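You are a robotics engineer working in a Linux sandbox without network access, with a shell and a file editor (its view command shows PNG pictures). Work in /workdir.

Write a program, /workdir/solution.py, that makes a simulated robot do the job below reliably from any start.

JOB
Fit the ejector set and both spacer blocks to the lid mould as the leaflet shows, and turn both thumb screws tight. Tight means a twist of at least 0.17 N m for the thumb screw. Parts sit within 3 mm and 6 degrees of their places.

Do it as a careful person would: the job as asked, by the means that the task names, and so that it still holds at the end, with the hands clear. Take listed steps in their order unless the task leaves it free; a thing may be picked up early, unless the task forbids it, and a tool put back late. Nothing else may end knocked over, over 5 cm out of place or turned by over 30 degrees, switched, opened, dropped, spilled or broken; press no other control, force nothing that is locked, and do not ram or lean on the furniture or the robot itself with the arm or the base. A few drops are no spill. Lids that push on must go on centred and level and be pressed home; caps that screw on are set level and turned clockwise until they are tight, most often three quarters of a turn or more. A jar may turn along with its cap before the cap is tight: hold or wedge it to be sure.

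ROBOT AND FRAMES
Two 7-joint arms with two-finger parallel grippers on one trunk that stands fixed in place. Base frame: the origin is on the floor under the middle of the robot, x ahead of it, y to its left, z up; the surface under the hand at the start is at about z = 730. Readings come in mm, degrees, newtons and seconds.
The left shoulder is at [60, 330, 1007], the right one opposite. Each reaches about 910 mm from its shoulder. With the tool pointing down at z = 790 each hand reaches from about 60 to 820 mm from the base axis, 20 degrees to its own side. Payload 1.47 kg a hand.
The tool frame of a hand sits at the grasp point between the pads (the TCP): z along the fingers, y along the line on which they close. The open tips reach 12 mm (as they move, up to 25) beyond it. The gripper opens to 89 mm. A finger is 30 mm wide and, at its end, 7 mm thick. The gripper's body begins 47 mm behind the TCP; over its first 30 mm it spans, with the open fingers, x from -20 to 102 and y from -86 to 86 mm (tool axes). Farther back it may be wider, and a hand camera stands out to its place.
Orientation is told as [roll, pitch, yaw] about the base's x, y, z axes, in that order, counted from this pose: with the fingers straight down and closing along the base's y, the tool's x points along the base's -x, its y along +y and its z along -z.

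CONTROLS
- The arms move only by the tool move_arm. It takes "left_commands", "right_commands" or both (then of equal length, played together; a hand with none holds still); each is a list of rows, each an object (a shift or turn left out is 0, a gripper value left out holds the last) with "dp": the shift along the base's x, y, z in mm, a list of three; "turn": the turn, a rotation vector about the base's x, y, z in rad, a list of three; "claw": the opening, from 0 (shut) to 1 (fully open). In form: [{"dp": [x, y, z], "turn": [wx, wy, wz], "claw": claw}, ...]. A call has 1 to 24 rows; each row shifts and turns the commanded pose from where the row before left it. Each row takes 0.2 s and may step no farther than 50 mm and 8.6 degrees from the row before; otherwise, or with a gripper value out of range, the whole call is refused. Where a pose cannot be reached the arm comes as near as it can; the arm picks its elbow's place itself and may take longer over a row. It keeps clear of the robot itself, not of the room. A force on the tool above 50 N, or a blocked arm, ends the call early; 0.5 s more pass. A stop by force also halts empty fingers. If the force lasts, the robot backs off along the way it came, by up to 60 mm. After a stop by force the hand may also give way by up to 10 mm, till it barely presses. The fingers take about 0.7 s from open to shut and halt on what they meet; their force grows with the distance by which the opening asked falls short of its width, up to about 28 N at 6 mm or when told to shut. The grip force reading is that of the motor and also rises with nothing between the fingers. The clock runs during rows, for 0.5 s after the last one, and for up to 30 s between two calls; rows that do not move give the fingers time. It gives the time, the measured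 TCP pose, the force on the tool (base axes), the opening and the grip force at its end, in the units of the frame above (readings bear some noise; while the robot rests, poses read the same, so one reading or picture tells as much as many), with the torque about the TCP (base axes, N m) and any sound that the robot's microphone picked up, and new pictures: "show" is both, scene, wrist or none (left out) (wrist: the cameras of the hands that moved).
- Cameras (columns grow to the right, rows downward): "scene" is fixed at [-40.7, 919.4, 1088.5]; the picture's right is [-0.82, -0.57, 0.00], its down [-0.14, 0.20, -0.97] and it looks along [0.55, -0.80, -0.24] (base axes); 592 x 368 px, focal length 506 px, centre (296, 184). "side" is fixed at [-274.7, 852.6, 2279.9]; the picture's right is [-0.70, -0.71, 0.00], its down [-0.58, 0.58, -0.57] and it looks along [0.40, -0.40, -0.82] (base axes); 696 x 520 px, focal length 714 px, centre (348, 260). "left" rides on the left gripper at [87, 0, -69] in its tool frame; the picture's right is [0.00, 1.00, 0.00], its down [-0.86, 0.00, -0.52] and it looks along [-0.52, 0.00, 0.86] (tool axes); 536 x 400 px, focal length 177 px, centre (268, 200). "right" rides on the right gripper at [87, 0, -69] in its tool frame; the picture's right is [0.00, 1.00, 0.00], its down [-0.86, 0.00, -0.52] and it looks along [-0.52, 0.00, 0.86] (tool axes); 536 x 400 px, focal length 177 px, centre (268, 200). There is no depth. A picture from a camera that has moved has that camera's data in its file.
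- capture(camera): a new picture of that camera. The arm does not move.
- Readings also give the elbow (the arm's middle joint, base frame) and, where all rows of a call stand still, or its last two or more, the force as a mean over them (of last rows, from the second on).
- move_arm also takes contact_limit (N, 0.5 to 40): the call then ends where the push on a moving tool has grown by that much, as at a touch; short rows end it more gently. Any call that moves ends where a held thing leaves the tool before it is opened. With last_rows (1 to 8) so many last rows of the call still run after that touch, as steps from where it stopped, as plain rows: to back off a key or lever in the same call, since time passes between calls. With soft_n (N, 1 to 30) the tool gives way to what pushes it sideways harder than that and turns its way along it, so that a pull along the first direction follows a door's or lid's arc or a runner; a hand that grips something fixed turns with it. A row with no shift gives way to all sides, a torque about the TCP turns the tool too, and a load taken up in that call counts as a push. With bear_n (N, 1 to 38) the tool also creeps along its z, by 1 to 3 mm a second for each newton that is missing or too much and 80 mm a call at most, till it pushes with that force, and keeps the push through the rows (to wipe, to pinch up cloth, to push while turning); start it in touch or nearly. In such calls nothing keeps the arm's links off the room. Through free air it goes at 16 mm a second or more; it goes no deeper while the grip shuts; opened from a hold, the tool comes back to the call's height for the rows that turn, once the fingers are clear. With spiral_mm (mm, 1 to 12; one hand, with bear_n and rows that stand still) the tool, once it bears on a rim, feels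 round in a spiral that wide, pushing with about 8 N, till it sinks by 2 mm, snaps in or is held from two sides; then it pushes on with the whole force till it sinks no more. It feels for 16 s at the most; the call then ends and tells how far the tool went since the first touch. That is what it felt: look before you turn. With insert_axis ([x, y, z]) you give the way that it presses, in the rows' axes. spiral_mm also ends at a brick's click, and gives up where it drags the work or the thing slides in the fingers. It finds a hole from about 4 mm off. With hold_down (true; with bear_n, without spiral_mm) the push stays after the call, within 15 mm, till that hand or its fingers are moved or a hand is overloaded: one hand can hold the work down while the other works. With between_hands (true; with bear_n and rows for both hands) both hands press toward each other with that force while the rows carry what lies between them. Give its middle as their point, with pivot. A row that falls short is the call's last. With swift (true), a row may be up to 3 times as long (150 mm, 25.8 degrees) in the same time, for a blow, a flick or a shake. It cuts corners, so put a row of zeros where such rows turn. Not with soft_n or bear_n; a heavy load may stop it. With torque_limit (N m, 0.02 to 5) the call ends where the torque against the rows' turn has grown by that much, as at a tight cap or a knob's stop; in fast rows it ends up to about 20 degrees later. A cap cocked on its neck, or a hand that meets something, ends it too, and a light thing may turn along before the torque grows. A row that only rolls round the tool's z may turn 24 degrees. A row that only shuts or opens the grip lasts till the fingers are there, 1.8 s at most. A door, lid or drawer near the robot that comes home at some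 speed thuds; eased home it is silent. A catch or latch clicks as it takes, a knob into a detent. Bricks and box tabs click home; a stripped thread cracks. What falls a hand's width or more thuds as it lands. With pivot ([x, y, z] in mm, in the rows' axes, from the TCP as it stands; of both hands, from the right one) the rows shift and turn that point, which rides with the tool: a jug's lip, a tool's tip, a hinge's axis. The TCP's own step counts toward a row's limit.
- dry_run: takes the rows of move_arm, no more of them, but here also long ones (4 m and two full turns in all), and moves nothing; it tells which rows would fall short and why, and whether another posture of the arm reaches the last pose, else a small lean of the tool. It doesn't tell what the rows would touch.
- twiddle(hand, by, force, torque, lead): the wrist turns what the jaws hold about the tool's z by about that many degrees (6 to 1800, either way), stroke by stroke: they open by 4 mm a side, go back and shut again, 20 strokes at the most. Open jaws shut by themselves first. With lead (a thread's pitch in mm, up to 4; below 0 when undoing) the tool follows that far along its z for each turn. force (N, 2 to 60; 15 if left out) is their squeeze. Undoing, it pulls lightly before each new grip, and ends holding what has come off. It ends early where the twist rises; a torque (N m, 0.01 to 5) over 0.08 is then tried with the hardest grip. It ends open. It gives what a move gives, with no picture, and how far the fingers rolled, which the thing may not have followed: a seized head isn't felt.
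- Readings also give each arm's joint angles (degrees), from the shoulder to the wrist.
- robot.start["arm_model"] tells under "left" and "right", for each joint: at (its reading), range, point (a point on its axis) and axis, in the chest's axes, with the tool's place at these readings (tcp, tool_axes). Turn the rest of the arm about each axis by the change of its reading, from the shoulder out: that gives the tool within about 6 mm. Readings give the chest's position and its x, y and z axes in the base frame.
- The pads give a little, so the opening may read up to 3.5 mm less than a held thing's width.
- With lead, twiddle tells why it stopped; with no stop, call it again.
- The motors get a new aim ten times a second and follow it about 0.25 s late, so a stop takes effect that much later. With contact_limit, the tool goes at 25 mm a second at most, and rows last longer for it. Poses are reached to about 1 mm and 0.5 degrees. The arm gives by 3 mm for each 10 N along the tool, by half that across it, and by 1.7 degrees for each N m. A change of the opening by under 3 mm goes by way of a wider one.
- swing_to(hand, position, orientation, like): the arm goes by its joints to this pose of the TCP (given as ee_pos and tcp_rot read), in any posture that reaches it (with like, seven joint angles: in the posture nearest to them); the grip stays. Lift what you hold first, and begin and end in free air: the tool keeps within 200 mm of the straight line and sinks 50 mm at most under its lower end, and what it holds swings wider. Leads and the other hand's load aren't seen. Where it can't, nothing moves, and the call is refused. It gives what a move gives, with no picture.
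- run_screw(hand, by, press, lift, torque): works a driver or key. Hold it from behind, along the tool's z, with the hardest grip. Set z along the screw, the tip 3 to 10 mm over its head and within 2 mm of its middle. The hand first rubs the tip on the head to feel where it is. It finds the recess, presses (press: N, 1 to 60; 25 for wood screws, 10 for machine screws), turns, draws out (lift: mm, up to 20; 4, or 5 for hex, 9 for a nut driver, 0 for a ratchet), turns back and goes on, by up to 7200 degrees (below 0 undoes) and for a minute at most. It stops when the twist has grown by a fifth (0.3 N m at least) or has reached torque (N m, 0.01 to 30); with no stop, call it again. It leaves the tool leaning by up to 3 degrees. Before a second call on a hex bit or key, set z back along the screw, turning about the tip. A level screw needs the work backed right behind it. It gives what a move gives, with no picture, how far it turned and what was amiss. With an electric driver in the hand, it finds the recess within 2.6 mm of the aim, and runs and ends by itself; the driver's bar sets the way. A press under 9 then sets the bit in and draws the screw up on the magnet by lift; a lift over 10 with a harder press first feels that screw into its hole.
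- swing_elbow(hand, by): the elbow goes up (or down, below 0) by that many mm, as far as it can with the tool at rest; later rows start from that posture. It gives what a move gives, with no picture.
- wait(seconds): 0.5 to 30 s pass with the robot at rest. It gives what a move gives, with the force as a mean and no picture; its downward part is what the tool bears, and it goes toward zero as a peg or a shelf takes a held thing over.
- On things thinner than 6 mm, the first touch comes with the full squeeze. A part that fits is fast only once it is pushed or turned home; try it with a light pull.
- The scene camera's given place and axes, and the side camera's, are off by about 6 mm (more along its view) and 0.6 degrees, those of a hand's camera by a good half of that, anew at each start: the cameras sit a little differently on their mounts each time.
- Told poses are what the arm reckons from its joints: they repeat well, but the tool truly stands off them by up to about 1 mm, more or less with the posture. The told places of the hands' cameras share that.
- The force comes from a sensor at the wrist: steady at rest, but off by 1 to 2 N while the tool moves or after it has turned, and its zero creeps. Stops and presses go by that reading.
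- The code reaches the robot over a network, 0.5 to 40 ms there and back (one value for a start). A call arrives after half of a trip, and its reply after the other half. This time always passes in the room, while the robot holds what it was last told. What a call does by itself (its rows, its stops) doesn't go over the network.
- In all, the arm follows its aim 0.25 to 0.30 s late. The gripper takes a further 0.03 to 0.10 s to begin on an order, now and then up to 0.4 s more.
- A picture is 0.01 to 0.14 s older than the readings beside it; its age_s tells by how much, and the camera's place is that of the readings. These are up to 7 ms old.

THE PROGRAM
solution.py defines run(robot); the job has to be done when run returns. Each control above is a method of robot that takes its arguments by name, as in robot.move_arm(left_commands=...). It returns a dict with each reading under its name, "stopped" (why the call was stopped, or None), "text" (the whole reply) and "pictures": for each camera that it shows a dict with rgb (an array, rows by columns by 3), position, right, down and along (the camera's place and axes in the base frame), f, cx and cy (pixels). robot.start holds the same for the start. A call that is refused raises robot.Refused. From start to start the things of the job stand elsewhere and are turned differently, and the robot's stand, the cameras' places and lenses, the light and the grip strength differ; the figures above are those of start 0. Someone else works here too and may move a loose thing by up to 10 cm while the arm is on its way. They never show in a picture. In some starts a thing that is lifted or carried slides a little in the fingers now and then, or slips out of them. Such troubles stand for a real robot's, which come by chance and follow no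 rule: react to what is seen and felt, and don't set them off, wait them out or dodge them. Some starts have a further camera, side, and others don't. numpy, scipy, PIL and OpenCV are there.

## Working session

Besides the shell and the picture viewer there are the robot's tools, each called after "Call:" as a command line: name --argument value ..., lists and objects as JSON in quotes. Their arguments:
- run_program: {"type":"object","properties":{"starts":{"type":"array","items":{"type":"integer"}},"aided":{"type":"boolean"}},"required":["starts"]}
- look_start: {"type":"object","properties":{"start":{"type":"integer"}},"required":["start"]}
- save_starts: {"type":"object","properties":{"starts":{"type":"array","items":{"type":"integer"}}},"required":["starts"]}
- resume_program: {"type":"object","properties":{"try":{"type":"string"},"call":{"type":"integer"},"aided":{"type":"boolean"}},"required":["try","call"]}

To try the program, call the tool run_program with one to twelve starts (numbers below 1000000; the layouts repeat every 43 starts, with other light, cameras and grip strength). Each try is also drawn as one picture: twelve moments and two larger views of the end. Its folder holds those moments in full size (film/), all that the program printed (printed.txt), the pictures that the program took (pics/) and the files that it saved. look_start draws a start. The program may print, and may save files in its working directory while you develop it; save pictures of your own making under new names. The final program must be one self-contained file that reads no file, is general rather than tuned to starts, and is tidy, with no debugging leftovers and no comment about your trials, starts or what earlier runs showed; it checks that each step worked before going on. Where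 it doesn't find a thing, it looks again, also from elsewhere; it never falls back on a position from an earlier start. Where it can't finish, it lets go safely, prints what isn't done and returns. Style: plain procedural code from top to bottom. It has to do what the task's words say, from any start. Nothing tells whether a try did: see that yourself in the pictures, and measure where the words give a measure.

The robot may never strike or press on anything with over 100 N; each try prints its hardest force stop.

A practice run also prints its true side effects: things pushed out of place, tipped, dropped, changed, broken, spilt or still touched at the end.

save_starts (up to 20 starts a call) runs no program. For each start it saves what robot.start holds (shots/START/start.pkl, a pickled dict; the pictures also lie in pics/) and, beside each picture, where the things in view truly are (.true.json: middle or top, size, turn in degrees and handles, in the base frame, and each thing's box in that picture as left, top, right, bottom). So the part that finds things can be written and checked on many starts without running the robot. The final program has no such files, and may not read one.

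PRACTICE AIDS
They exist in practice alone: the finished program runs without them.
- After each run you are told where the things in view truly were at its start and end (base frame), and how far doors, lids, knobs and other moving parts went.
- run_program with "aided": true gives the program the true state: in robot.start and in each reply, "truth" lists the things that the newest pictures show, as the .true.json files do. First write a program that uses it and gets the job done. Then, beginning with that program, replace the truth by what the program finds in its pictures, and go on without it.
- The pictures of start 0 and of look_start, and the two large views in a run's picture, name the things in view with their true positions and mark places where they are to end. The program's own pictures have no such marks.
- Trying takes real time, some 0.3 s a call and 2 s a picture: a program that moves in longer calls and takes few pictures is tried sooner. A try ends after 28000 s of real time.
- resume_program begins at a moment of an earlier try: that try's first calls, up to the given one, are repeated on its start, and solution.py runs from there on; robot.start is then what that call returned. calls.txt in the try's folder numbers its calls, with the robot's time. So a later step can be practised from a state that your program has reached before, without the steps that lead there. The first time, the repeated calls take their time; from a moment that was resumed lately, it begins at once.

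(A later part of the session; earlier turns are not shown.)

Call:
run_program --starts '[8,21,1,16]' --aided true

```text
start 8: the program ran to its end; ended at 99 s after 46 calls; force stops 0; side effects: none; picture: runs/006_start8/film.png
truly, at the start (base frame, mm): pin plate middle [548.0, 275.0, 756.0], turned -90.0 degrees; back plate middle [548.0, -265.0, 756.0], turned -90.0 degrees; guide pillar middle [343.0, -187.0, 777.0], turned -90.0 degrees; spring sleeve middle [411.0, 252.0, 752.0], turned -127.0 degrees; spacer block middle [480.0, 270.0, 766.0], turned -86.0 degrees; guide pillar middle [343.0, -237.0, 777.0], turned -90.0 degrees; spring sleeve middle [296.0, -37.0, 752.0], turned -172.0 degrees; spacer block middle [471.0, -236.0, 766.0], turned -89.0 degrees; ejector pin middle [343.0, 344.0, 778.0], turned -90.0 degrees; ejector pin middle [343.0, 298.0, 778.0], turned -90.0 degrees; ejector pin middle [343.0, 252.0, 778.0], turned -90.0 degrees; ejector pin middle [343.0, 206.0, 778.0], turned -90.0 degrees; thumb screw middle [343.0, -289.0, 768.0], turned -90.0 degrees; thumb screw middle [343.0, -343.0, 768.0], turned -90.0 degrees; lid mould middle [498.0, 5.0, 774.0], turned -90.0 degrees; mould kit board middle [458.0, 5.0, 748.0], turned -90.0 degrees
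truly, at the end (base frame, mm): pin plate middle [548.0, 275.0, 756.0], turned -90.0 degrees; back plate middle [548.0, -265.0, 756.0], turned -90.0 degrees; guide pillar middle [343.0, -187.0, 777.0], turned -90.0 degrees; spring sleeve middle [411.0, 252.0, 752.0], turned -127.0 degrees; spacer block middle [480.0, 270.0, 766.0], turned -86.0 degrees; guide pillar middle [343.0, -237.0, 777.0], turned -90.0 degrees; spring sleeve middle [296.0, -37.0, 752.0], turned -172.0 degrees; spacer block middle [471.0, -236.0, 766.0], turned -89.0 degrees; ejector pin middle [343.0, 344.0, 778.0], turned -90.0 degrees; ejector pin middle [343.0, 298.0, 778.0], turned -90.0 degrees; ejector pin middle [343.0, 252.0, 778.0], turned -90.0 degrees; ejector pin middle [343.0, 206.0, 778.0], turned -90.0 degrees; thumb screw middle [343.0, -289.0, 768.0], turned -90.0 degrees; thumb screw middle [343.0, -343.0, 768.0], turned -90.0 degrees; reject base with a missing corner middle [170.0, 710.0, 861.0], turned 98.0 degrees
2 -0.3] [-0.1  0.1 -0.2] t 60.4 F [-3.0, 1.6, -5.8] [-0.37, -0.39, 0.02] w 88.8 0.0 
l cal [498. -45. 900.] err [-0.4 -0.2  0.1] [-0.1 -0.  -0. ] t 62.6 F [-2.2, 1.1, -4.6] [-0.28, -0.29, 0.02] w 88.8 0.0 
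l cal [468. -25. 860.] err [-0.2  0.1 -0.2] [-0.1 -0.  -0. ] t 64.0 F [-2.1, 1.2, -4.7] [-0.29, -0.26, 0.02] w 88.8 0.0 
l cal [458.   5. 870.] err [ 0.8 -0.2 -0.5] [ 0.  -0.2  0. ] t 67.4 F [-3.3, 1.6, -6.4] [-0.39, -0.43, 0.03] w 88.8 0.0 
l cal [455.6  47.4 900. ] err [ 0.2  0.3 -0.7] [-0.  -0.1  0. ] t 69.6 F [-2.6, 1.5, -6.4] [-0.37, -0.34, 0.03] w 88.8 0.1 
l cal [498.  55. 900.] err [ 0.7  0.5 -0.8] [ 0.  -0.3  0.2] t 71.8 F [-2.3, 1.0, -4.7] [-0.26, -0.29, 0.03] w 88.8 0.0 
l cal [498.  35. 850.] err [ 0.6  0.3 -0.7] [0.1 0.  0.2] t 73.2 F [-2.3, 1.2, -4.5] [-0.28, -0.29, 0.01] w 88.8 0.0 
l cal [540.4  47.4 860. ] err [ 0.9  0.8 -0.9] [ 0.1 -0.1  0.1] t 75.4 F [-1.1, 0.8, -2.4] [-0.17, -0.14, 0.0] w 88.8 0.0 
l cal [557.8  10.2 860. ] err [0.9 0.6 0.1] [-0.   0.1 -0.1] t 77.6 F [-0.2, 0.3, -0.7] [-0.05, -0.03, 0.0] w 88.8 0.0 
l cal [498.  25. 880.] err [ 1.4  0.4 -1. ] [-0.1  0.  -0. ] t 80.8 F [-2.3, 0.5, -3.4] [-0.35, -0.3, 0.13] w 88.8 0.0 
l cal [418.   5. 880.] err [ 0.4  0.6 -0.4] [ 0.   0.1 -0.2] t 84.4 F [-2.5, 1.6, -6.6] [-0.36, 0.05, 0.11] w 88.8 0.1 
l cal [478.   5. 880.] err [ 0.8  0.7 -0.6] [-0.  -0.1 -0.1] t 86.4 F [-3.5, 1.7, -5.8] [-0.39, -0.72, -0.06] w 88.8 0.0 
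[16.5, 10.4, 24.8, 125.5, -32.2, 33.5, 65.6]
l  [498.   5. 850.] err [ 0.1  0.8 -1. ] [-0.  -0.1 -0.2] t 87.8 F [-2.9, 1.8, -6.4] [-0.42, -0.38, 0.04] w 88.8 0.1 
l claw0.50 [498.   5. 850.] err [ 0.1  0.5 -0.6] [-0.1 -0.2 -0.2] t 89.3 F [-3.1, 1.8, -6.3] [-0.41, -0.39, 0.03] w 44.7 0.1 
l claw0.30 [498.   5. 850.] err [ 0.1  0.5 -0.6] [-0.1 -0.2 -0.2] t 90.7 F [-2.9, 1.5, -6.3] [-0.37, -0.36, 0.04] w 26.9 0.0 
l claw0.15 [498.   5. 850.] err [ 0.1  0.5 -0.6] [-0.1 -0.2 -0.2] t 92.1 F [-3.0, 1.8, -6.1] [-0.41, -0.38, 0.04] w 13.7 0.1 
l claw0.00 [498.   5. 850.] err [ 0.1  0.5 -0.6] [-0.1 -0.2 -0.2] t 93.5 F [-3.0, 1.7, -6.3] [-0.39, -0.4, 0.03] w 0.0 23.5 
l claw1.00 [498.   5. 850.] err [ 0.1  0.5 -0.6] [-0.1 -0.2 -0.2] t 95.3 F [-2.9, 1.9, -6.4] [-0.43, -0.37, 0.04] w 88.8 0.1 
l over [ 358.  285. 1000.] err [ 0.5  0.8 -0.3] [-0.  -0.1 -0.2] t 98.0 F [-2.9, 1.8, -6.3] [-0.42, -0.37, 0.03] w 88.8 0.0 
l  [ 380.  400. 1020.] err [ 0.5  0.9 -0.4] [-0.1 -0.1 -0.2] t 99.3 F [-3.1, 1.4, -6.1] [-0.36, -0.4, 0.03] w 88.8 0.1 
[-12.0, -29.5, -0.4, 135.8, -0.1, 73.6, -12.5]

start 21: the program ran to its end; ended at 96 s after 46 calls; force stops 0; side effects: none; picture: runs/006_start21/film.png
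truly, at the start (base frame, mm): pin plate middle [548.0, 275.0, 756.0], turned -90.0 degrees; back plate middle [548.0, -265.0, 756.0], turned -90.0 degrees; guide pillar middle [343.0, -187.0, 777.0], turned -90.0 degrees; spring sleeve middle [386.0, -2.0, 752.0], turned -79.0 degrees; spacer block middle [308.0, 256.0, 766.0], turned -93.0 degrees; guide pillar middle [343.0, -237.0, 777.0], turned -90.0 degrees; spring sleeve middle [372.0, -63.0, 752.0], turned 16.0 degrees; spacer block middle [438.0, -265.0, 766.0], turned -88.0 degrees; ejector pin middle [343.0, 344.0, 778.0], turned -90.0 degrees; ejector pin middle [343.0, 298.0, 778.0], turned -90.0 degrees; ejector pin middle [343.0, 252.0, 778.0], turned -90.0 degrees; ejector pin middle [343.0, 206.0, 778.0], turned -90.0 degrees; thumb screw middle [343.0, -289.0, 768.0], turned -90.0 degrees; thumb screw middle [343.0, -343.0, 768.0], turned -90.0 degrees; lid mould middle [498.0, 5.0, 774.0], turned -90.0 degrees; mould kit board middle [458.0, 5.0, 748.0], turned -90.0 degrees
truly, at the end (base frame, mm): pin plate middle [548.0, 275.0, 756.0], turned -90.0 degrees; back plate middle [548.0, -265.0, 756.0], turned -90.0 degrees; guide pillar middle [343.0, -187.0, 777.0], turned -90.0 degrees; spring sleeve middle [386.0, -2.0, 752.0], turned -79.0 degrees; spacer block middle [308.0, 256.0, 766.0], turned -93.0 degrees; guide pillar middle [343.0, -237.0, 777.0], turned -90.0 degrees; spring sleeve middle [372.0, -63.0, 752.0], turned 16.0 degrees; spacer block middle [438.0, -265.0, 766.0], turned -88.0 degrees; ejector pin middle [343.0, 344.0, 778.0], turned -90.0 degrees; ejector pin middle [343.0, 298.0, 778.0], turned -90.0 degrees; ejector pin middle [343.0, 252.0, 778.0], turned -90.0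 degrees; ejector pin middle [343.0, 206.0, 778.0], turned -90.0 degrees; thumb screw middle [343.0, -289.0, 768.0], turned -90.0 degrees; thumb screw middle [343.0, -343.0, 768.0], turned -90.0 degrees; reject base with a missing corner middle [170.0, 710.0, 861.0], turned 98.0 degrees
0.08, 0.02] w 88.7 0.0 
l cal [455.6 -37.4 870. ] err [-0.1  0.5 -0.2] [-0.1  0.1  0.1] t 57.7 F [0.4, 0.0, 0.3] [0.02, 0.07, 0.02] w 88.7 0.0 
l cal [498. -45. 900.] err [0.  0.7 0. ] [-0.2  0.1 -0. ] t 59.8 F [0.3, -0.1, 0.3] [0.03, 0.05, 0.02] w 88.7 0.1 
l cal [468. -25. 860.] err [-0.3 -0.1 -0.4] [-0.2  0.1 -0. ] t 61.2 F [0.5, -0.1, 0.1] [0.03, 0.06, 0.02] w 88.7 0.1 
l cal [458.   5. 870.] err [ 0.  -0.4 -0.7] [-0.1 -0.2  0.2] t 64.5 F [0.5, -0.1, 0.2] [0.03, 0.07, 0.03] w 88.7 0.0 
l cal [455.6  47.4 900. ] err [ 0.2  0.5 -0.3] [-0.1 -0.3  0.2] t 66.7 F [0.3, -0.2, 0.0] [0.06, 0.05, 0.03] w 88.7 0.0 
l cal [498.  55. 900.] err [ 1.   0.5 -0.5] [ 0.  -0.2  0.2] t 68.9 F [0.3, -0.1, 0.2] [0.02, 0.04, 0.02] w 88.7 0.0 
l cal [498.  35. 850.] err [ 0.7  0.4 -0.7] [ 0.  -0.2  0.2] t 70.2 F [0.6, 0.0, 0.1] [0.01, 0.09, 0.03] w 88.7 0.0 
l cal [540.4  47.4 860. ] err [ 0.9  0.3 -0.2] [-0.1 -0.1 -0.1] t 72.4 F [0.2, 0.1, 0.2] [0.01, 0.02, 0.02] w 88.7 0.1 
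l cal [557.8  10.2 860. ] err [ 0.4  0.6 -0.5] [-0.1  0.1  0.1] t 74.6 F [0.0, 0.0, 0.0] [0.01, 0.0, 0.01] w 88.7 0.0 
l cal [498.  25. 880.] err [ 1.4  0.1 -0.9] [ 0.3  0.  -0. ] t 77.7 F [0.4, 0.1, 0.1] [0.02, 0.04, 0.0] w 88.7 0.1 
l cal [418.   5. 880.] err [ 0.6  0.1 -0.6] [ 0.1  0.2 -0.1] t 81.3 F [0.7, -0.1, 0.0] [0.05, 0.11, 0.03] w 88.7 0.0 
l cal [478.   5. 880.] err [ 0.7  0.9 -0.3] [ 0.1 -0.   0. ] t 83.2 F [0.4, 0.0, 0.1] [0.01, 0.06, 0.03] w 88.7 0.0 
[16.3, 10.3, 25.0, 125.4, -32.0, 33.8, 65.4]
l  [498.   5. 850.] err [ 0.2 -0.1 -0.2] [ 0.   0.4 -0.1] t 84.4 F [0.5, -0.2, 0.2] [0.06, 0.07, 0.03] w 88.7 0.1 
l claw0.50 [498.   5. 850.] err [ 0.1  0.1 -0.5] [-0.1  0.2 -0.1] t 86.0 F [0.4, -0.1, -0.1] [0.03, 0.06, 0.03] w 44.4 0.0 
l claw0.30 [498.   5. 850.] err [ 0.1  0.1 -0.5] [-0.1  0.2 -0.1] t 87.3 F [0.5, 0.0, 0.1] [0.02, 0.07, 0.03] w 26.4 0.1 
l claw0.15 [498.   5. 850.] err [ 0.1  0.1 -0.5] [-0.1  0.2 -0.1] t 88.7 F [0.4, 0.1, 0.1] [0.01, 0.06, 0.03] w 13.6 0.1 
l claw0.00 [498.   5. 850.] err [ 0.1  0.1 -0.5] [-0.1  0.2 -0.1] t 90.0 F [0.4, 0.0, 0.0] [0.03, 0.06, 0.03] w 0.0 20.6 
l claw1.00 [498.   5. 850.] err [ 0.1  0.1 -0.5] [-0.1  0.2 -0.1] t 91.8 F [0.5, 0.1, 0.1] [0.01, 0.08, 0.03] w 88.4 0.0 
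l over [ 358.  285. 1000.] err [ 0.4  0.8 -0.3] [-0.1  0.1 -0.1] t 94.4 F [0.6, -0.1, -0.1] [0.04, 0.08, 0.03] w 88.4 0.1 
l  [ 380.  400. 1020.] err [ 0.8  1.3 -0.1] [-0.1  0.1 -0.1] t 95.7 F [0.4, -0.1, -0.1] [0.03, 0.05, 0.0] w 88.4 0.1 
[-12.3, -29.3, -0.2, 135.5, 0.0, 73.9, -12.7]

start 1: the program ran to its end; ended at 99 s after 46 calls; force stops 0; side effects: none; picture: runs/006_start1/film.png
truly, at the start (base frame, mm): pin plate middle [548.0, 325.0, 756.0], turned -90.0 degrees; back plate middle [548.0, -215.0, 756.0], turned -90.0 degrees; guide pillar middle [343.0, -137.0, 777.0], turned -90.0 degrees; spring sleeve middle [357.0, 52.0, 752.0], turned -80.0 degrees; spacer block middle [437.0, 302.0, 766.0], turned 89.0 degrees; guide pillar middle [343.0, -187.0, 777.0], turned -90.0 degrees; spring sleeve middle [256.0, -262.0, 742.0], turned 106.0 degrees; spacer block middle [438.0, -215.0, 766.0], turned -88.0 degrees; ejector pin middle [343.0, 394.0, 778.0], turned -90.0 degrees; ejector pin middle [343.0, 348.0, 778.0], turned -90.0 degrees; ejector pin middle [343.0, 302.0, 778.0], turned -90.0 degrees; ejector pin middle [343.0, 256.0, 778.0], turned -90.0 degrees; thumb screw middle [343.0, -239.0, 768.0], turned -90.0 degrees; thumb screw middle [343.0, -293.0, 768.0], turned -90.0 degrees; lid mould middle [498.0, 55.0, 774.0], turned -90.0 degrees; mould kit board middle [458.0, 55.0, 748.0], turned -90.0 degrees
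truly, at the end (base frame, mm): pin plate middle [548.0, 325.0, 756.0], turned -90.0 degrees; back plate middle [548.0, -215.0, 756.0], turned -90.0 degrees; guide pillar middle [343.0, -137.0, 777.0], turned -90.0 degrees; spring sleeve middle [357.0, 52.0, 752.0], turned -80.0 degrees; spacer block middle [437.0, 302.0, 766.0], turned 89.0 degrees; guide pillar middle [343.0, -187.0, 777.0], turned -90.0 degrees; spring sleeve middle [256.0, -262.0, 742.0], turned 106.0 degrees; spacer block middle [438.0, -215.0, 766.0], turned -88.0 degrees; ejector pin middle [343.0, 394.0, 778.0], turned -90.0 degrees; ejector pin middle [343.0, 348.0, 778.0], turned -90.0 degrees; ejector pin middle [343.0, 302.0, 778.0], turned -90.0 degrees; ejector pin middle [343.0, 256.0, 778.0], turned -90.0 degrees; thumb screw middle [343.0, -239.0, 768.0], turned -90.0 degrees; thumb screw middle [343.0, -293.0, 768.0], turned -90.0 degrees; lid mould middle [498.0, 55.0, 774.0], turned -90.0 degrees
 [455.6  12.6 870. ] err [-0.3  0.1 -0.1] [-0.2  0.2 -0. ] t 60.0 F [-0.2, -0.2, 1.3] [0.03, -0.02, 0.0] w 88.7 0.1 
l cal [498.   5. 900.] err [-0.7  0.2  0. ] [-0.1  0.1 -0.1] t 62.2 F [-0.1, -0.2, 1.2] [0.03, -0.02, -0.01] w 88.7 0.0 
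l cal [468.  25. 860.] err [-0.4  0.9  0.6] [-0.1  0.1 -0.2] t 63.7 F [0.3, 0.1, 1.2] [-0.01, 0.04, -0.01] w 88.7 0.1 
l cal [458.  55. 870.] err [ 0.   0.5 -0.4] [-0.1 -0.   0.1] t 67.1 F [-0.1, -0.3, 1.6] [0.04, -0.02, -0.01] w 88.7 0.0 
l cal [455.6  97.4 900. ] err [ 0.   0.4 -0.3] [-0.  -0.1 -0.1] t 69.3 F [0.1, -0.2, 1.3] [0.02, 0.02, -0.02] w 88.7 0.1 
l cal [498. 105. 900.] err [ 0.2  1.  -0.5] [-0.1 -0.   0.1] t 71.5 F [0.1, -0.4, 0.9] [0.06, 0.0, -0.02] w 88.7 0.0 
l cal [498.  85. 850.] err [ 0.5  0.8 -0.2] [-0.1 -0.   0.1] t 72.9 F [0.1, -0.2, 0.9] [0.04, 0.01, 0.0] w 88.7 0.0 
l cal [540.4  97.4 860. ] err [ 0.2  0.8 -0.2] [-0.1 -0.1 -0.2] t 75.1 F [-0.3, -0.1, 0.6] [0.01, -0.04, 0.0] w 88.7 0.1 
l cal [557.8  60.2 860. ] err [ 0.   0.7 -0.4] [-0.1 -0.   0.1] t 77.3 F [-0.1, 0.0, 0.3] [-0.01, -0.01, -0.01] w 88.7 0.0 
l cal [498.  75. 880.] err [0.5 0.7 0.2] [-0.   0.1  0.2] t 80.5 F [-0.3, -0.3, 1.1] [0.1, -0.04, 0.01] w 88.7 0.1 
l cal [418.  55. 880.] err [-0.2  1.2  0. ] [-0.1 -0.1 -0.4] t 84.1 F [-0.1, -0.1, 1.7] [0.02, -0.11, -0.03] w 88.7 0.1 
l cal [478.  55. 880.] err [ 0.   1.1 -0.2] [0.1 0.  0.1] t 86.1 F [-0.4, -0.5, 1.7] [0.07, 0.03, 0.02] w 88.7 0.1 
[8.8, 4.4, 27.0, 133.0, -28.3, 29.5, 58.7]
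l  [498.  55. 850.] err [-0.2  0.5 -0.1] [-0.2  0.3  0. ] t 87.3 F [0.2, -0.9, 1.3] [0.12, 0.03, 0.0] w 88.7 0.0 
l claw0.50 [498.  55. 850.] err [-0.2  0.9 -0.4] [-0.2  0.3  0. ] t 88.9 F [0.1, -0.3, 1.4] [0.03, 0.01, -0.02] w 44.8 0.1 
l claw0.30 [498.  55. 850.] err [-0.2  0.9 -0.4] [-0.2  0.3  0. ] t 90.3 F [0.1, -0.3, 1.5] [0.03, 0.01, -0.01] w 26.8 0.0 
l claw0.15 [498.  55. 850.] err [-0.2  0.9 -0.4] [-0.2  0.3  0. ] t 91.7 F [-0.1, -0.1, 1.5] [0.02, -0.01, -0.01] w 12.8 0.2 
l claw0.00 [498.  55. 850.] err [-0.2  0.9 -0.4] [-0.2  0.3  0. ] t 93.1 F [0.2, -0.3, 1.4] [0.04, 0.03, -0.01] w 0.0 22.8 
l claw1.00 [498.  55. 850.] err [-0.2  0.9 -0.4] [-0.2  0.3  0. ] t 94.9 F [0.1, -0.4, 1.5] [0.06, 0.01, -0.01] w 88.7 0.1 
l over [ 358.  335. 1000.] err [0.  0.8 0. ] [-0.1  0.2  0. ] t 97.5 F [-0.1, -0.1, 1.4] [0.02, -0.01, -0.01] w 88.7 0.1 
l  [ 380.  400. 1020.] err [ 0.2  1.8 -0.1] [-0.2  0.2  0. ] t 98.7 F [0.0, 0.1, 1.4] [-0.01, -0.01, -0.02] w 88.7 0.0 
[-15.4, -29.3, 2.2, 135.5, 1.3, 74.0, -13.8]

start 16: the program ran to its end; ended at 94 s after 46 calls; force stops 0; side effects: none; picture: runs/006_start16/film.png
truly, at the start (base frame, mm): pin plate middle [548.0, 275.0, 756.0], turned -90.0 degrees; back plate middle [548.0, -265.0, 756.0], turned -90.0 degrees; guide pillar middle [343.0, -187.0, 777.0], turned -90.0 degrees; spring sleeve middle [385.0, -49.0, 752.0], turned -74.0 degrees; spacer block middle [402.0, 156.0, 766.0], turned -4.0 degrees; guide pillar middle [343.0, -237.0, 777.0], turned -90.0 degrees; spring sleeve middle [600.0, -34.0, 752.0], turned -172.0 degrees; spacer block middle [411.0, -142.0, 766.0], turned 180.0 degrees; ejector pin middle [343.0, 344.0, 778.0], turned -90.0 degrees; ejector pin middle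 [343.0, 298.0, 778.0], turned -90.0 degrees; ejector pin middle [343.0, 252.0, 778.0], turned -90.0 degrees; ejector pin middle [343.0, 206.0, 778.0], turned -90.0 degrees; thumb screw middle [343.0, -289.0, 768.0], turned -90.0 degrees; thumb screw middle [343.0, -343.0, 768.0], turned -90.0 degrees; lid mould middle [498.0, 5.0, 774.0], turned -90.0 degrees; mould kit board middle [458.0, 5.0, 748.0], turned -90.0 degrees
truly, at the end (base frame, mm): pin plate middle [548.0, 275.0, 756.0], turned -90.0 degrees; back plate middle [548.0, -265.0, 756.0], turned -90.0 degrees; guide pillar middle [343.0, -187.0, 777.0], turned -90.0 degrees; spring sleeve middle [385.0, -49.0, 752.0], turned -74.0 degrees; spacer block middle [402.0, 156.0, 766.0], turned -4.0 degrees; guide pillar middle [343.0, -237.0, 777.0], turned -90.0 degrees; spring sleeve middle [600.0, -34.0, 752.0], turned -172.0 degrees; spacer block middle [411.0, -142.0, 766.0], turned 180.0 degrees; ejector pin middle [343.0, 344.0, 778.0], turned -90.0 degrees; ejector pin middle [343.0, 298.0, 778.0], turned -90.0 degrees; ejector pin middle [343.0, 252.0, 778.0], turned -90.0 degrees; ejector pin middle [343.0, 206.0, 778.0], turned -90.0 degrees; thumb screw middle [343.0, -289.0, 768.0], turned -90.0 degrees; thumb screw middle [343.0, -343.0, 768.0], turned -90.0 degrees; reject base with a missing corner middle [170.0, 710.0, 861.0], turned 98.0 degrees
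l cal [455.6 -37.4 870. ] err [-0.6  0.3  0. ] [-0.2  0.1 -0.2] t 57.2 F [0.2, -0.4, -0.1] [0.07, 0.05, 0.02] w 88.9 0.1 
l cal [498. -45. 900.] err [ 0.1  0.2 -0.1] [ 0.1 -0.1 -0.1] t 59.3 F [0.3, -0.1, 0.2] [0.03, 0.05, 0.01] w 88.9 0.1 
l cal [468. -25. 860.] err [-0.4 -0.1 -0.1] [ 0.1 -0.1 -0.1] t 60.6 F [0.0, -0.1, -0.1] [0.02, 0.03, 0.02] w 88.9 0.1 
l cal [458.   5. 870.] err [ 1.   0.1 -0.2] [ 0.1 -0.2  0. ] t 63.9 F [0.3, -0.5, -0.2] [0.09, 0.06, 0.02] w 88.9 0.0 
l cal [455.6  47.4 900. ] err [ 0.7 -0.1 -0.7] [ 0.1 -0.1  0.1] t 66.1 F [0.2, -0.6, 0.2] [0.11, 0.05, 0.02] w 88.9 0.0 
l cal [498.  55. 900.] err [ 0.3  0.  -0.8] [ 0.  -0.2 -0. ] t 68.2 F [0.2, -0.3, -0.1] [0.05, 0.04, 0.01] w 88.9 0.1 
l cal [498.  35. 850.] err [ 0.3  0.3 -0.4] [ 0.   0.  -0.1] t 69.5 F [0.0, -0.1, 0.0] [0.03, 0.02, 0.0] w 88.9 0.1 
l cal [540.4  47.4 860. ] err [0.3 0.8 0. ] [ 0.  -0.1  0.1] t 71.6 F [-0.1, -0.1, 0.0] [0.01, -0.01, 0.0] w 88.9 0.0 
l cal [557.8  10.2 860. ] err [ 1.   0.3 -0.7] [-0.1  0.1  0. ] t 73.7 F [-0.2, 0.2, -0.2] [-0.03, -0.03, 0.01] w 88.9 0.1 
l cal [498.  25. 880.] err [ 1.8  0.  -0.9] [ 0.1 -0.1 -0.1] t 76.9 F [0.1, -0.3, 0.0] [0.04, 0.04, 0.01] w 88.9 0.0 
l cal [418.   5. 880.] err [ 0.7  0.5 -0.7] [-0.2  0.1 -0.2] t 80.4 F [0.1, -0.4, -0.1] [0.08, 0.05, -0.01] w 88.9 0.1 
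l cal [478.   5. 880.] err [ 0.4  0.7 -0.3] [-0.1  0.2 -0.1] t 82.3 F [0.4, -0.3, -0.1] [0.04, 0.06, 0.05] w 88.9 0.1 
[16.4, 10.3, 24.9, 125.4, -31.6, 33.7, 65.0]
l  [498.   5. 850.] err [ 0.3  0.2 -1. ] [-0.1  0.  -0.2] t 83.6 F [0.3, -0.4, -0.2] [0.07, 0.07, 0.02] w 88.9 0.0 
l claw0.50 [498.   5. 850.] err [ 0.4  0.3 -0.9] [-0.1  0.  -0.2] t 85.1 F [0.4, -0.3, -0.2] [0.07, 0.08, 0.02] w 44.3 0.0 
l claw0.30 [498.   5. 850.] err [ 0.4  0.3 -0.9] [-0.1  0.  -0.2] t 86.4 F [0.2, -0.3, -0.2] [0.07, 0.06, 0.01] w 26.3 0.0 
l claw0.15 [498.   5. 850.] err [ 0.4  0.3 -0.9] [-0.1  0.  -0.2] t 87.7 F [0.5, -0.4, -0.1] [0.07, 0.09, 0.02] w 13.7 0.1 
l claw0.00 [498.   5. 850.] err [ 0.4  0.3 -0.9] [-0.1  0.  -0.2] t 89.0 F [0.5, -0.3, -0.2] [0.06, 0.1, 0.02] w 0.0 22.7 
l claw1.00 [498.   5. 850.] err [ 0.4  0.3 -0.9] [-0.1  0.  -0.2] t 90.8 F [0.5, -0.3, -0.2] [0.06, 0.09, 0.02] w 88.9 0.1 
l over [ 358.  285. 1000.] err [ 0.6  0.3 -0.5] [-0.1  0.  -0.2] t 93.3 F [0.3, -0.4, -0.2] [0.08, 0.06, 0.03] w 88.9 0.0 
l  [ 380.  400. 1020.] err [0.9 1.3 0.7] [-0.3  0.  -0.2] t 94.4 F [0.5, -0.4, -0.2] [0.08, 0.09, 0.02] w 88.9 0.0 
[-12.2, -29.3, -0.4, 135.4, 0.1, 73.9, -12.8]
```

```bash
cd /workdir && cat > dev/u.py <<'E'
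import pickle,cv2,numpy as np,glob
from scipy.spatial.transform import Rotation as Ro
from scipy.optimize import least_squares
from scipy import ndimage as ndi
np.set_printoptions(suppress=True,linewidth=200,precision=2)
def mont(ims,c,s=1,name='dev/a.png'):
    ims=[cv2.resize(np.ascontiguousarray(i),None,fx=s,fy=s,interpolation=cv2.INTER_CUBIC) for i in ims]
    ims=[np.clip(i,0,255).astype(np.uint8) for i in ims]
    ims=[np.dstack([i]*3) if i.ndim==2 else i for i in ims]
    H=max(i.shape[0] for i in ims);W=max(i.shape[1] for i in ims)
    ims=[np.pad(i,((0,H-i.shape[0]+2),(0,W-i.shape[1]+2),(0,0))) for i in ims]
    while len(ims)%c: ims.append(ims[0]*0)
    cv2.imwrite('/workdir/'+name,np.vstack([np.hstack(ims[i:i+c]) for i in range(0,len(ims),c)])[:,:,::-1])
E
cat > dev/ba.py <<'E'
import sys;sys.path.insert(0,'dev')
from u import *
def cam(p): return np.array(p['position']),np.array([p['right'],p['down'],p['along']]).T
def ortho(p,c,z,half,res,C=None):
    o,A=C or cam(p)
    xs=np.arange(-half[0],half[0]+1e-6,res);ys=np.arange(-half[1],half[1]+1e-6,res)
    X,Y=np.meshgrid(xs+c[0],ys+c[1],indexing='ij')
    q=(np.dstack([X,Y,X*0+z])-o)@A
    return cv2.remap(p['rgb'],(p['cx']-.5+p['f']*q[...,0]/q[...,2]).astype('f'),(p['cy']-.5+p['f']*q[...,1]/q[...,2]).astype('f'),cv2.INTER_CUBIC)
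if __name__=='__main__':
    L=pickle.load(open('runs/006_start8/log.pkl','rb'))
    mont([ortho(d['pictures'][h],(498,5),794,(100,140),0.7) for h,t,d in L if t=='cal'][:20],5)
E
python3 dev/ba.py
```

```text
(no output)
```

View /workdir/dev/a.png

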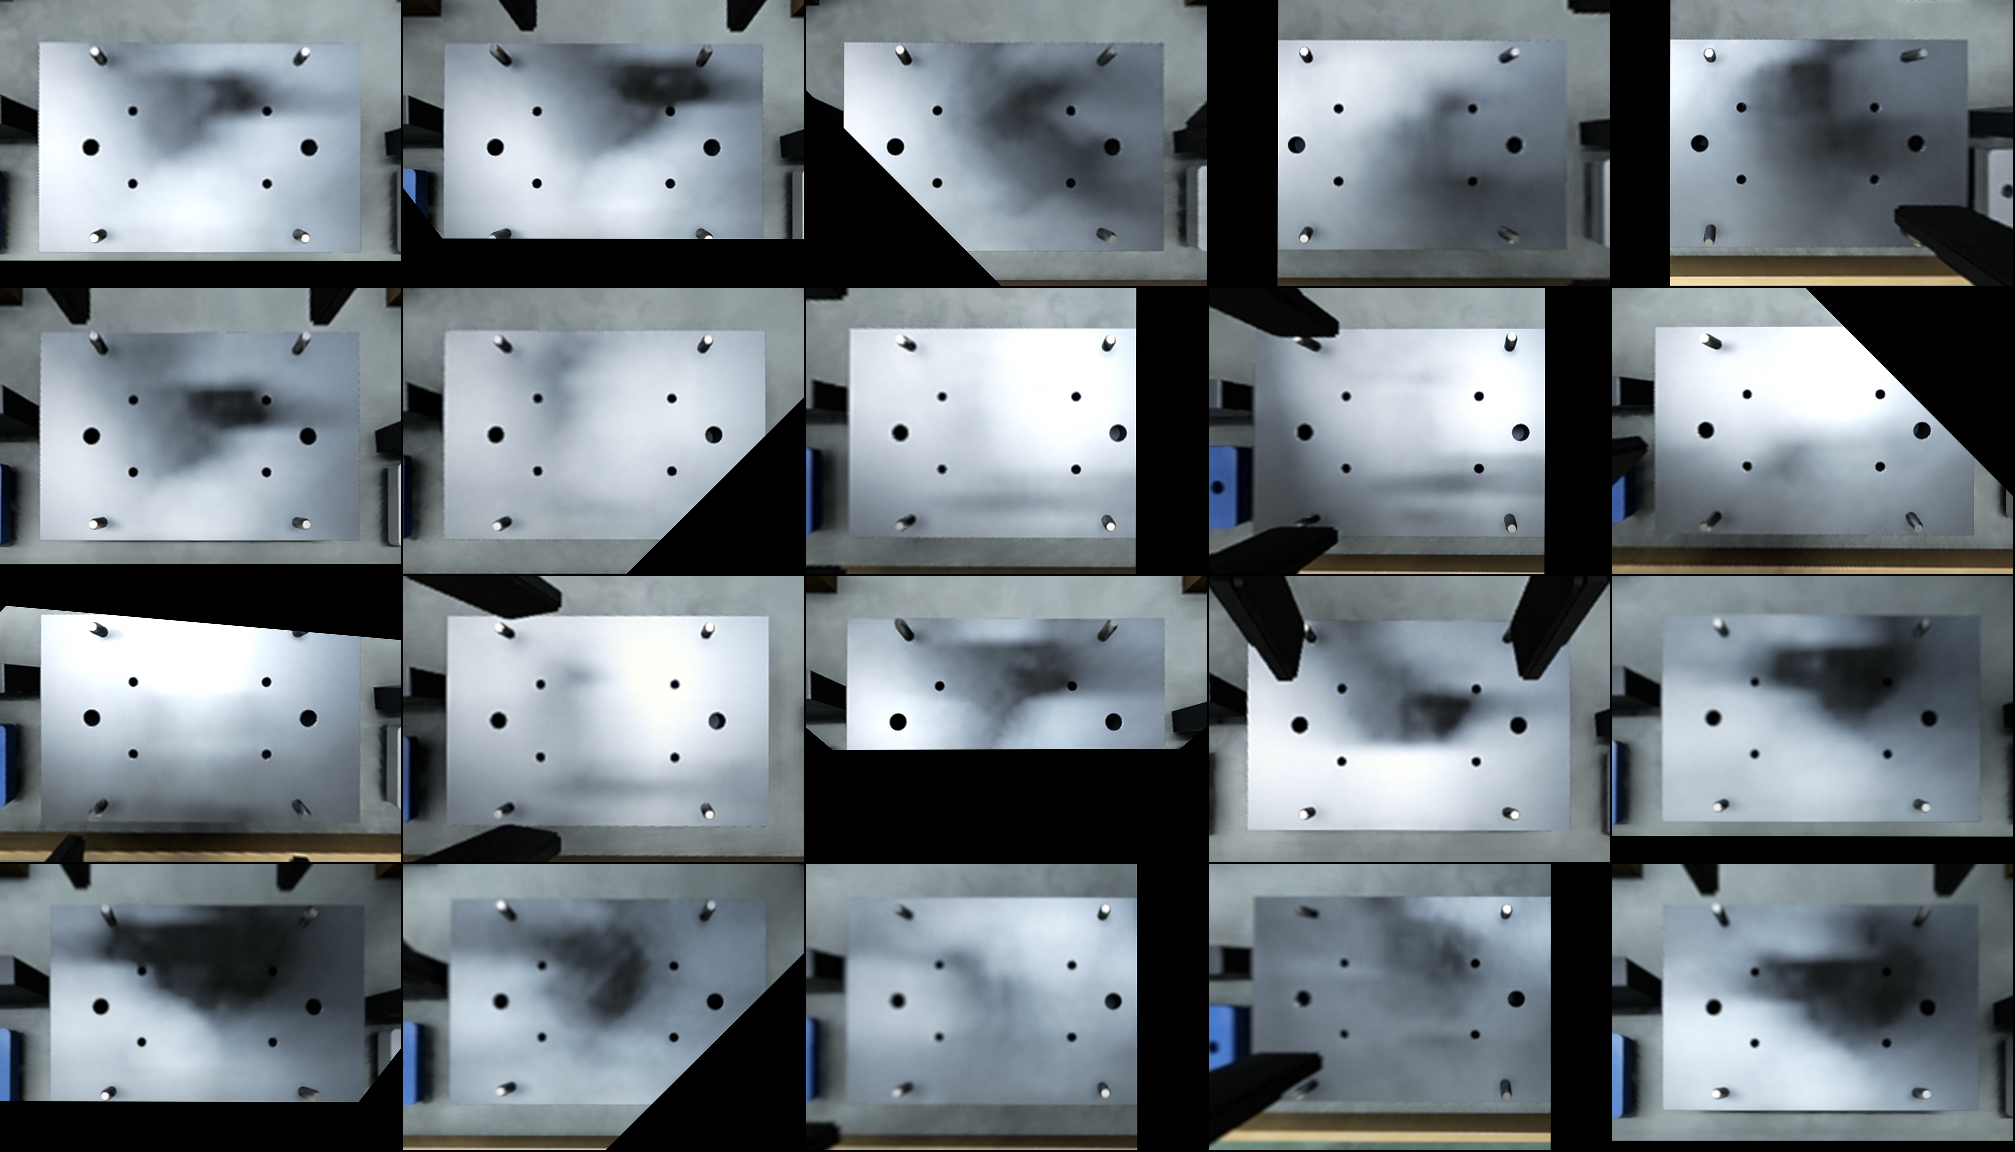

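```bash
cd /workdir && cat > dev/ba.py <<'E'
import sys;sys.path.insert(0,'dev')
from u import *
D=np.diag([-1.,1,-1])
def cam(p): return np.array(p['position']),np.array([p['right'],p['down'],p['along']]).T
def proj(p,P,C=None):
    o,A=C or cam(p); q=(P-o)@A
    return np.stack([p['cx']-.5+p['f']*q[...,0]/q[...,2],p['cy']-.5+p['f']*q[...,1]/q[...,2]],-1)
def ortho(p,c,z,half,res,C=None):
    xs=np.arange(-half[0],half[0]+1e-6,res);ys=np.arange(-half[1],half[1]+1e-6,res)
    X,Y=np.meshgrid(xs+c[0],ys+c[1],indexing='ij')
    return cv2.remap(p['rgb'],proj(p,np.dstack([X,Y,X*0+z]),C).astype('f'),None,cv2.INTER_CUBIC)
def circ(p,c,r,C=None,search=7):
    g=p['rgb'].astype('f').mean(2)
    c=np.array(c,float)
    if search:
        res=.5;H=search+r+4
        o=np.log(ortho(p,c,c[2],(H,H),res,C).astype('f').mean(2)+10)
        k=np.arange(-int((r+3)/res),int((r+3)/res)+1)*res
        T=(np.hypot(*np.meshgrid(k,k))>r).astype('f')
        m=cv2.matchTemplate(o,T,cv2.TM_CCOEFF_NORMED);i,j=np.unravel_index(m.argmax(),m.shape)
        if m.max()<.75: return None
        c[:2]+=(np.array([i,j])+len(k)//2)*res-H
    a=np.linspace(0,2*np.pi,48,endpoint=False);n=np.stack([np.cos(a),np.sin(a),0*a],1)
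    for it in range(3):
        t=np.arange(-2.2,2.21,.1)
        uv=proj(p,c+n[:,None]*(r+t)[None,:,None],C)
        if uv.min()<2 or uv[...,0].max()>533 or uv[...,1].max()>397: return None
        pr=ndi.map_coordinates(g,[uv[...,1],uv[...,0]],order=3)
        d=np.clip(np.gradient(pr,axis=1),0,None);d=np.clip(d-.4*d.max(1,keepdims=True),0,None)+1e-9
        e=(d*t).sum(1)/d.sum(1)
        M=np.c_[n[:,:2],a*0+1]
        s=least_squares(lambda x:M@x-e,[0,0,0],loss='cauchy',f_scale=.15)
        c[:2]+=s.x[:2];r+=s.x[2]
    return c,r,np.std(s.fun)
HO=[(0,78,6.3),(0,-78,6.3),(26,48,3.4),(26,-48,3.4),(-26,48,3.4),(-26,-48,3.4)]
if __name__=='__main__':
  for s,m in((8,(498,5)),(21,(498,5)),(1,(498,55)),(16,(498,5))):
    L=pickle.load(open(f'runs/006_start{s}/log.pkl','rb'))
    for hand in('right','left'):
      obs=[];rr=[]
      for vi,(h,t,d) in enumerate(L):
        if t!='cal' or h!=hand: continue
        p=d['pictures'][h]
        R=Ro.from_euler('xyz',d[h+'_tcp_rot'],degrees=True).as_matrix()@D
        for k,(x,y,r) in enumerate(HO):
            c=circ(p,(m[0]+x,m[1]+y,792),r)
            if c and c[2]<.25: obs.append((k,proj(p,c[0]),cam(p),(np.array(d[h+'_ee_pos']),R),vi));rr.append((r,c[1]))
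      rr=np.array(rr)
      K=np.array([o[0] for o in obs]);UV=np.array([o[1] for o in obs])
      A0=np.array([[0,1,0],[-.856,0,-.517],[-.517,0,.856]]).T;t0=np.array([86.7,0,-69.2])
      for mode in('cam','tool'):
        if mode=='cam':
            R=np.array([o[2][1]@A0.T for o in obs]);P=np.array([o[2][0] for o in obs])-R@t0
        else:
            R=np.array([o[3][1] for o in obs]);P=np.array([o[3][0] for o in obs])
        for intr in(0,1):
          def f(x):
            X=np.c_[x[10:22].reshape(6,2),np.full(6,x[22])][K]
            q=np.einsum('ni,nij->nj',X-P,R)-(t0+x[:3]);q=q@(Ro.from_rotvec(x[3:6]*np.pi/180).as_matrix()@A0)
            u=q[:,:2]/q[:,2:];u=u*(1+intr*x[7]*.01*(u**2).sum(1,keepdims=True))
            return np.r_[((176.9+intr*x[6])*u+[267.5,199.5]+intr*x[8:10]-UV).ravel(),x[6:10]*.001]
          x0=np.r_[np.zeros(10),(np.array(HO)[:,:2]+m).ravel(),792]
          so=least_squares(f,x0,loss='soft_l1',f_scale=.3);x=so.x;X=x[10:22].reshape(6,2)
          print(s,hand,mode,len(obs),'rms %.2f'%np.std(so.fun),'mount',x[:6],x[6:10] if intr else '','c',X.mean(0)-m,'z %.2f'%x[22],'geo',np.array([X[0,1]-X[1,1],X[2,0]-X[4,0],X[2,1]-X[3,1],X[0,0]-X[1,0]]))
      print('radii',rr[rr[:,0]>5,1].mean(),rr[rr[:,0]<5,1].mean())
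E
python3 dev/ba.py
```

```text
8 right cam 81 rms 0.15 mount [-0.59  0.66 -3.2   0.2  -0.28  0.01]  c [ 1.   -0.44] z 793.79 geo [155.54  51.91  95.75   0.15]
8 right cam 81 rms 0.14 mount [-0.35  0.65 -4.04  0.22 -0.23  0.02] [ 0.86  0.29 -0.09  0.08] c [ 1.   -0.44] z 793.84 geo [155.51  51.92  95.75   0.16]
8 right tool 81 rms 0.15 mount [-0.97  0.54 -3.85  0.15 -0.17  0.04]  c [ 0.2  -0.06] z 794.38 geo [155.41  51.8   95.65   0.14]
8 right tool 81 rms 0.14 mount [-1.01  0.52 -4.15  0.18 -0.34  0.05] [ 0.21 -0.19 -0.13  0.74] c [ 0.21 -0.06] z 794.47 geo [155.31  51.76  95.57   0.15]
radii 5.939171359861701 3.2609245627836136
8 left cam 77 rms 0.17 mount [ 2.85  5.34 -5.7  -0.   -0.04 -0.13]  c [0.83 0.66] z 793.84 geo [155.86  52.05  95.96  -0.18]
8 left cam 77 rms 0.17 mount [ 3.14  5.4  -6.06 -0.06 -0.05 -0.18] [0.71 0.   0.32 0.05] c [0.83 0.65] z 793.67 geo [155.9   52.06  95.96  -0.25]
8 left tool 77 rms 0.20 mount [ 3.02  5.63 -5.59  0.11 -0.07 -0.07]  c [0.45 0.35] z 793.60 geo [156.18  52.14  96.14  -0.13]
8 left tool 77 rms 0.19 mount [ 3.24  5.62 -5.46  0.15  0.11 -0.03] [ 0.43  0.09 -0.19 -0.74] c [0.44 0.34] z 793.36 geo [156.3   52.18  96.2   -0.03]
radii 5.599304748331164 2.892872847641249
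21 right cam 78 rms 0.15 mount [-4.83  0.74  2.03  0.13  0.12 -0.01]  c [ 0.28 -1.7 ] z 794.14 geo [155.83  51.97  95.86   0.59]
21 right cam 78 rms 0.15 mount [-4.91  0.66  2.32  0.18  0.18  0.04] [-0.42  0.04 -0.32 -0.28] c [ 0.28 -1.7 ] z 794.07 geo [155.92  52.02  95.94   0.69]
21 right tool 78 rms 0.15 mount [-4.81  1.24  2.61  0.33  0.08 -0.03]  c [-0.42 -1.02] z 793.54 geo [155.72  51.92  95.78   0.42]
21 right tool 78 rms 0.15 mount [-4.84  1.25  2.72  0.32  0.12 -0.04] [-0.13  0.02  0.05 -0.16] c [-0.42 -1.02] z 793.54 geo [155.73  51.93  95.79   0.41]
radii 6.480838978505303 3.7311701543436895
21 left cam 82 rms 0.22 mount [ 0.43  1.01 -0.47 -0.04  0.    0.19]  c [ 1.1 -0.5] z 793.85 geo [156.17  52.08  96.15  -0.08]
21 left cam 82 rms 0.19 mount [ 0.87  0.95 -1.1  -0.02 -0.01  0.24] [ 1.44 -0.06 -0.22  0.05] c [ 1.08 -0.52] z 793.73 geo [156.08  52.04  96.04   0.06]
21 left tool 82 rms 0.16 mount [ 0.07  0.65 -0.76 -0.15  0.04  0.13]  c [ 0.62 -0.71] z 795.18 geo [155.3   51.75  95.61  -0.35]
21 left tool 82 rms 0.15 mount [ 0.5   0.59 -1.77 -0.14  0.15  0.17] [ 1.31  0.41 -0.16 -0.18] c [ 0.62 -0.72] z 795.18 geo [155.25  51.74  95.61  -0.27]
radii 6.292083147686866 3.565423498199519
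1 right cam 82 rms 0.16 mount [ 0.41 -0.01 -9.53 -0.53 -0.13  0.17]  c [-0.56 -1.39] z 793.83 geo [156.22  52.1   96.12   0.12]
1 right cam 82 rms 0.15 mount [ 0.33 -0.06 -9.63 -0.48 -0.2   0.22] [-0.16  0.   -0.32  0.29] c [-0.55 -1.39] z 793.86 geo [156.24  52.11  96.14   0.23]
1 right tool 82 rms 0.22 mount [ 0.52  0.1  -9.53 -0.5  -0.24  0.18]  c [ 0.01 -0.36] z 794.34 geo [155.49  51.86  95.7   -0.01]
1 right tool 82 rms 0.21 mount [  0.75   0.12 -10.13  -0.47  -0.3    0.18] [ 0.77  0.03 -0.05  0.33] c [ 0.01 -0.35] z 794.31 geo [155.47  51.86  95.66  -0.02]
radii 5.956995359712524 3.4012816466476656
1 left cam 78 rms 0.16 mount [ 0.76 -2.59 -1.28  0.14  0.03 -0.38]  c [-0.06 -0.34] z 793.00 geo [156.07  52.05  96.1   -0.11]
1 left cam 78 rms 0.15 mount [ 0.96 -2.56 -1.43  0.07 -0.03 -0.44] [ 0.49 -0.08  0.33  0.15] c [-0.06 -0.35] z 792.90 geo [156.04  52.04  96.04  -0.21]
1 left tool 78 rms 0.15 mount [ 0.25 -2.52 -2.1   0.15  0.12 -0.31]  c [-0.3 -0. ] z 794.84 geo [155.26  51.74  95.56  -0.13]
1 left tool 78 rms 0.14 mount [ 0.25 -2.55 -2.51  0.15  0.08 -0.3 ] [ 0.24  0.08 -0.05  0.31] c [-0.29 -0.  ] z 795.02 geo [155.15  51.7   95.51  -0.12]
radii 5.795218323974311 3.040846160589036
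16 right cam 82 rms 0.15 mount [-2.11  1.04  0.15  0.31  0.34  0.25]  c [ 1.15 -0.34] z 792.92 geo [156.35  52.15  96.19   0.5 ]
16 right cam 82 rms 0.15 mount [-2.21  1.04  0.52  0.29  0.34  0.23] [-0.37 -0.11  0.08 -0.09] c [ 1.14 -0.34] z 792.90 geo [156.37  52.15  96.19   0.47]
16 right tool 82 rms 0.16 mount [-2.39  0.45  0.08  0.12  0.36  0.25]  c [ 0.27 -0.24] z 793.45 geo [155.61  51.87  95.75   0.24]
16 right tool 82 rms 0.16 mount [-2.31  0.41 -0.2   0.17  0.39  0.3 ] [ 0.17  0.16 -0.26 -0.  ] c [ 0.28 -0.24] z 793.43 geo [155.65  51.9   95.8    0.33]
radii 6.303032812907021 3.5813908870865174
16 left cam 82 rms 0.14 mount [-1.44  0.22  3.19  0.31  0.3   0.13]  c [0.06 0.19] z 793.68 geo [155.56  51.88  95.75   0.12]
16 left cam 82 rms 0.13 mount [-1.53  0.27  3.65  0.29  0.37  0.11] [-0.5  -0.    0.13 -0.38] c [0.06 0.2 ] z 793.56 geo [155.68  51.93  95.83   0.09]
16 left tool 82 rms 0.14 mount [-1.26  0.    3.14  0.25  0.23  0.2 ]  c [-0.11 -0.19] z 793.50 geo [156.    52.04  96.07   0.01]
16 left tool 82 rms 0.14 mount [-1.14  0.01  2.95  0.23  0.18  0.19] [ 0.37 -0.05  0.06  0.2 ] c [-0.11 -0.19] z 793.46 geo [155.99  52.03  96.04  -0.  ]
radii 6.278944708708811 3.5010214340318613
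```

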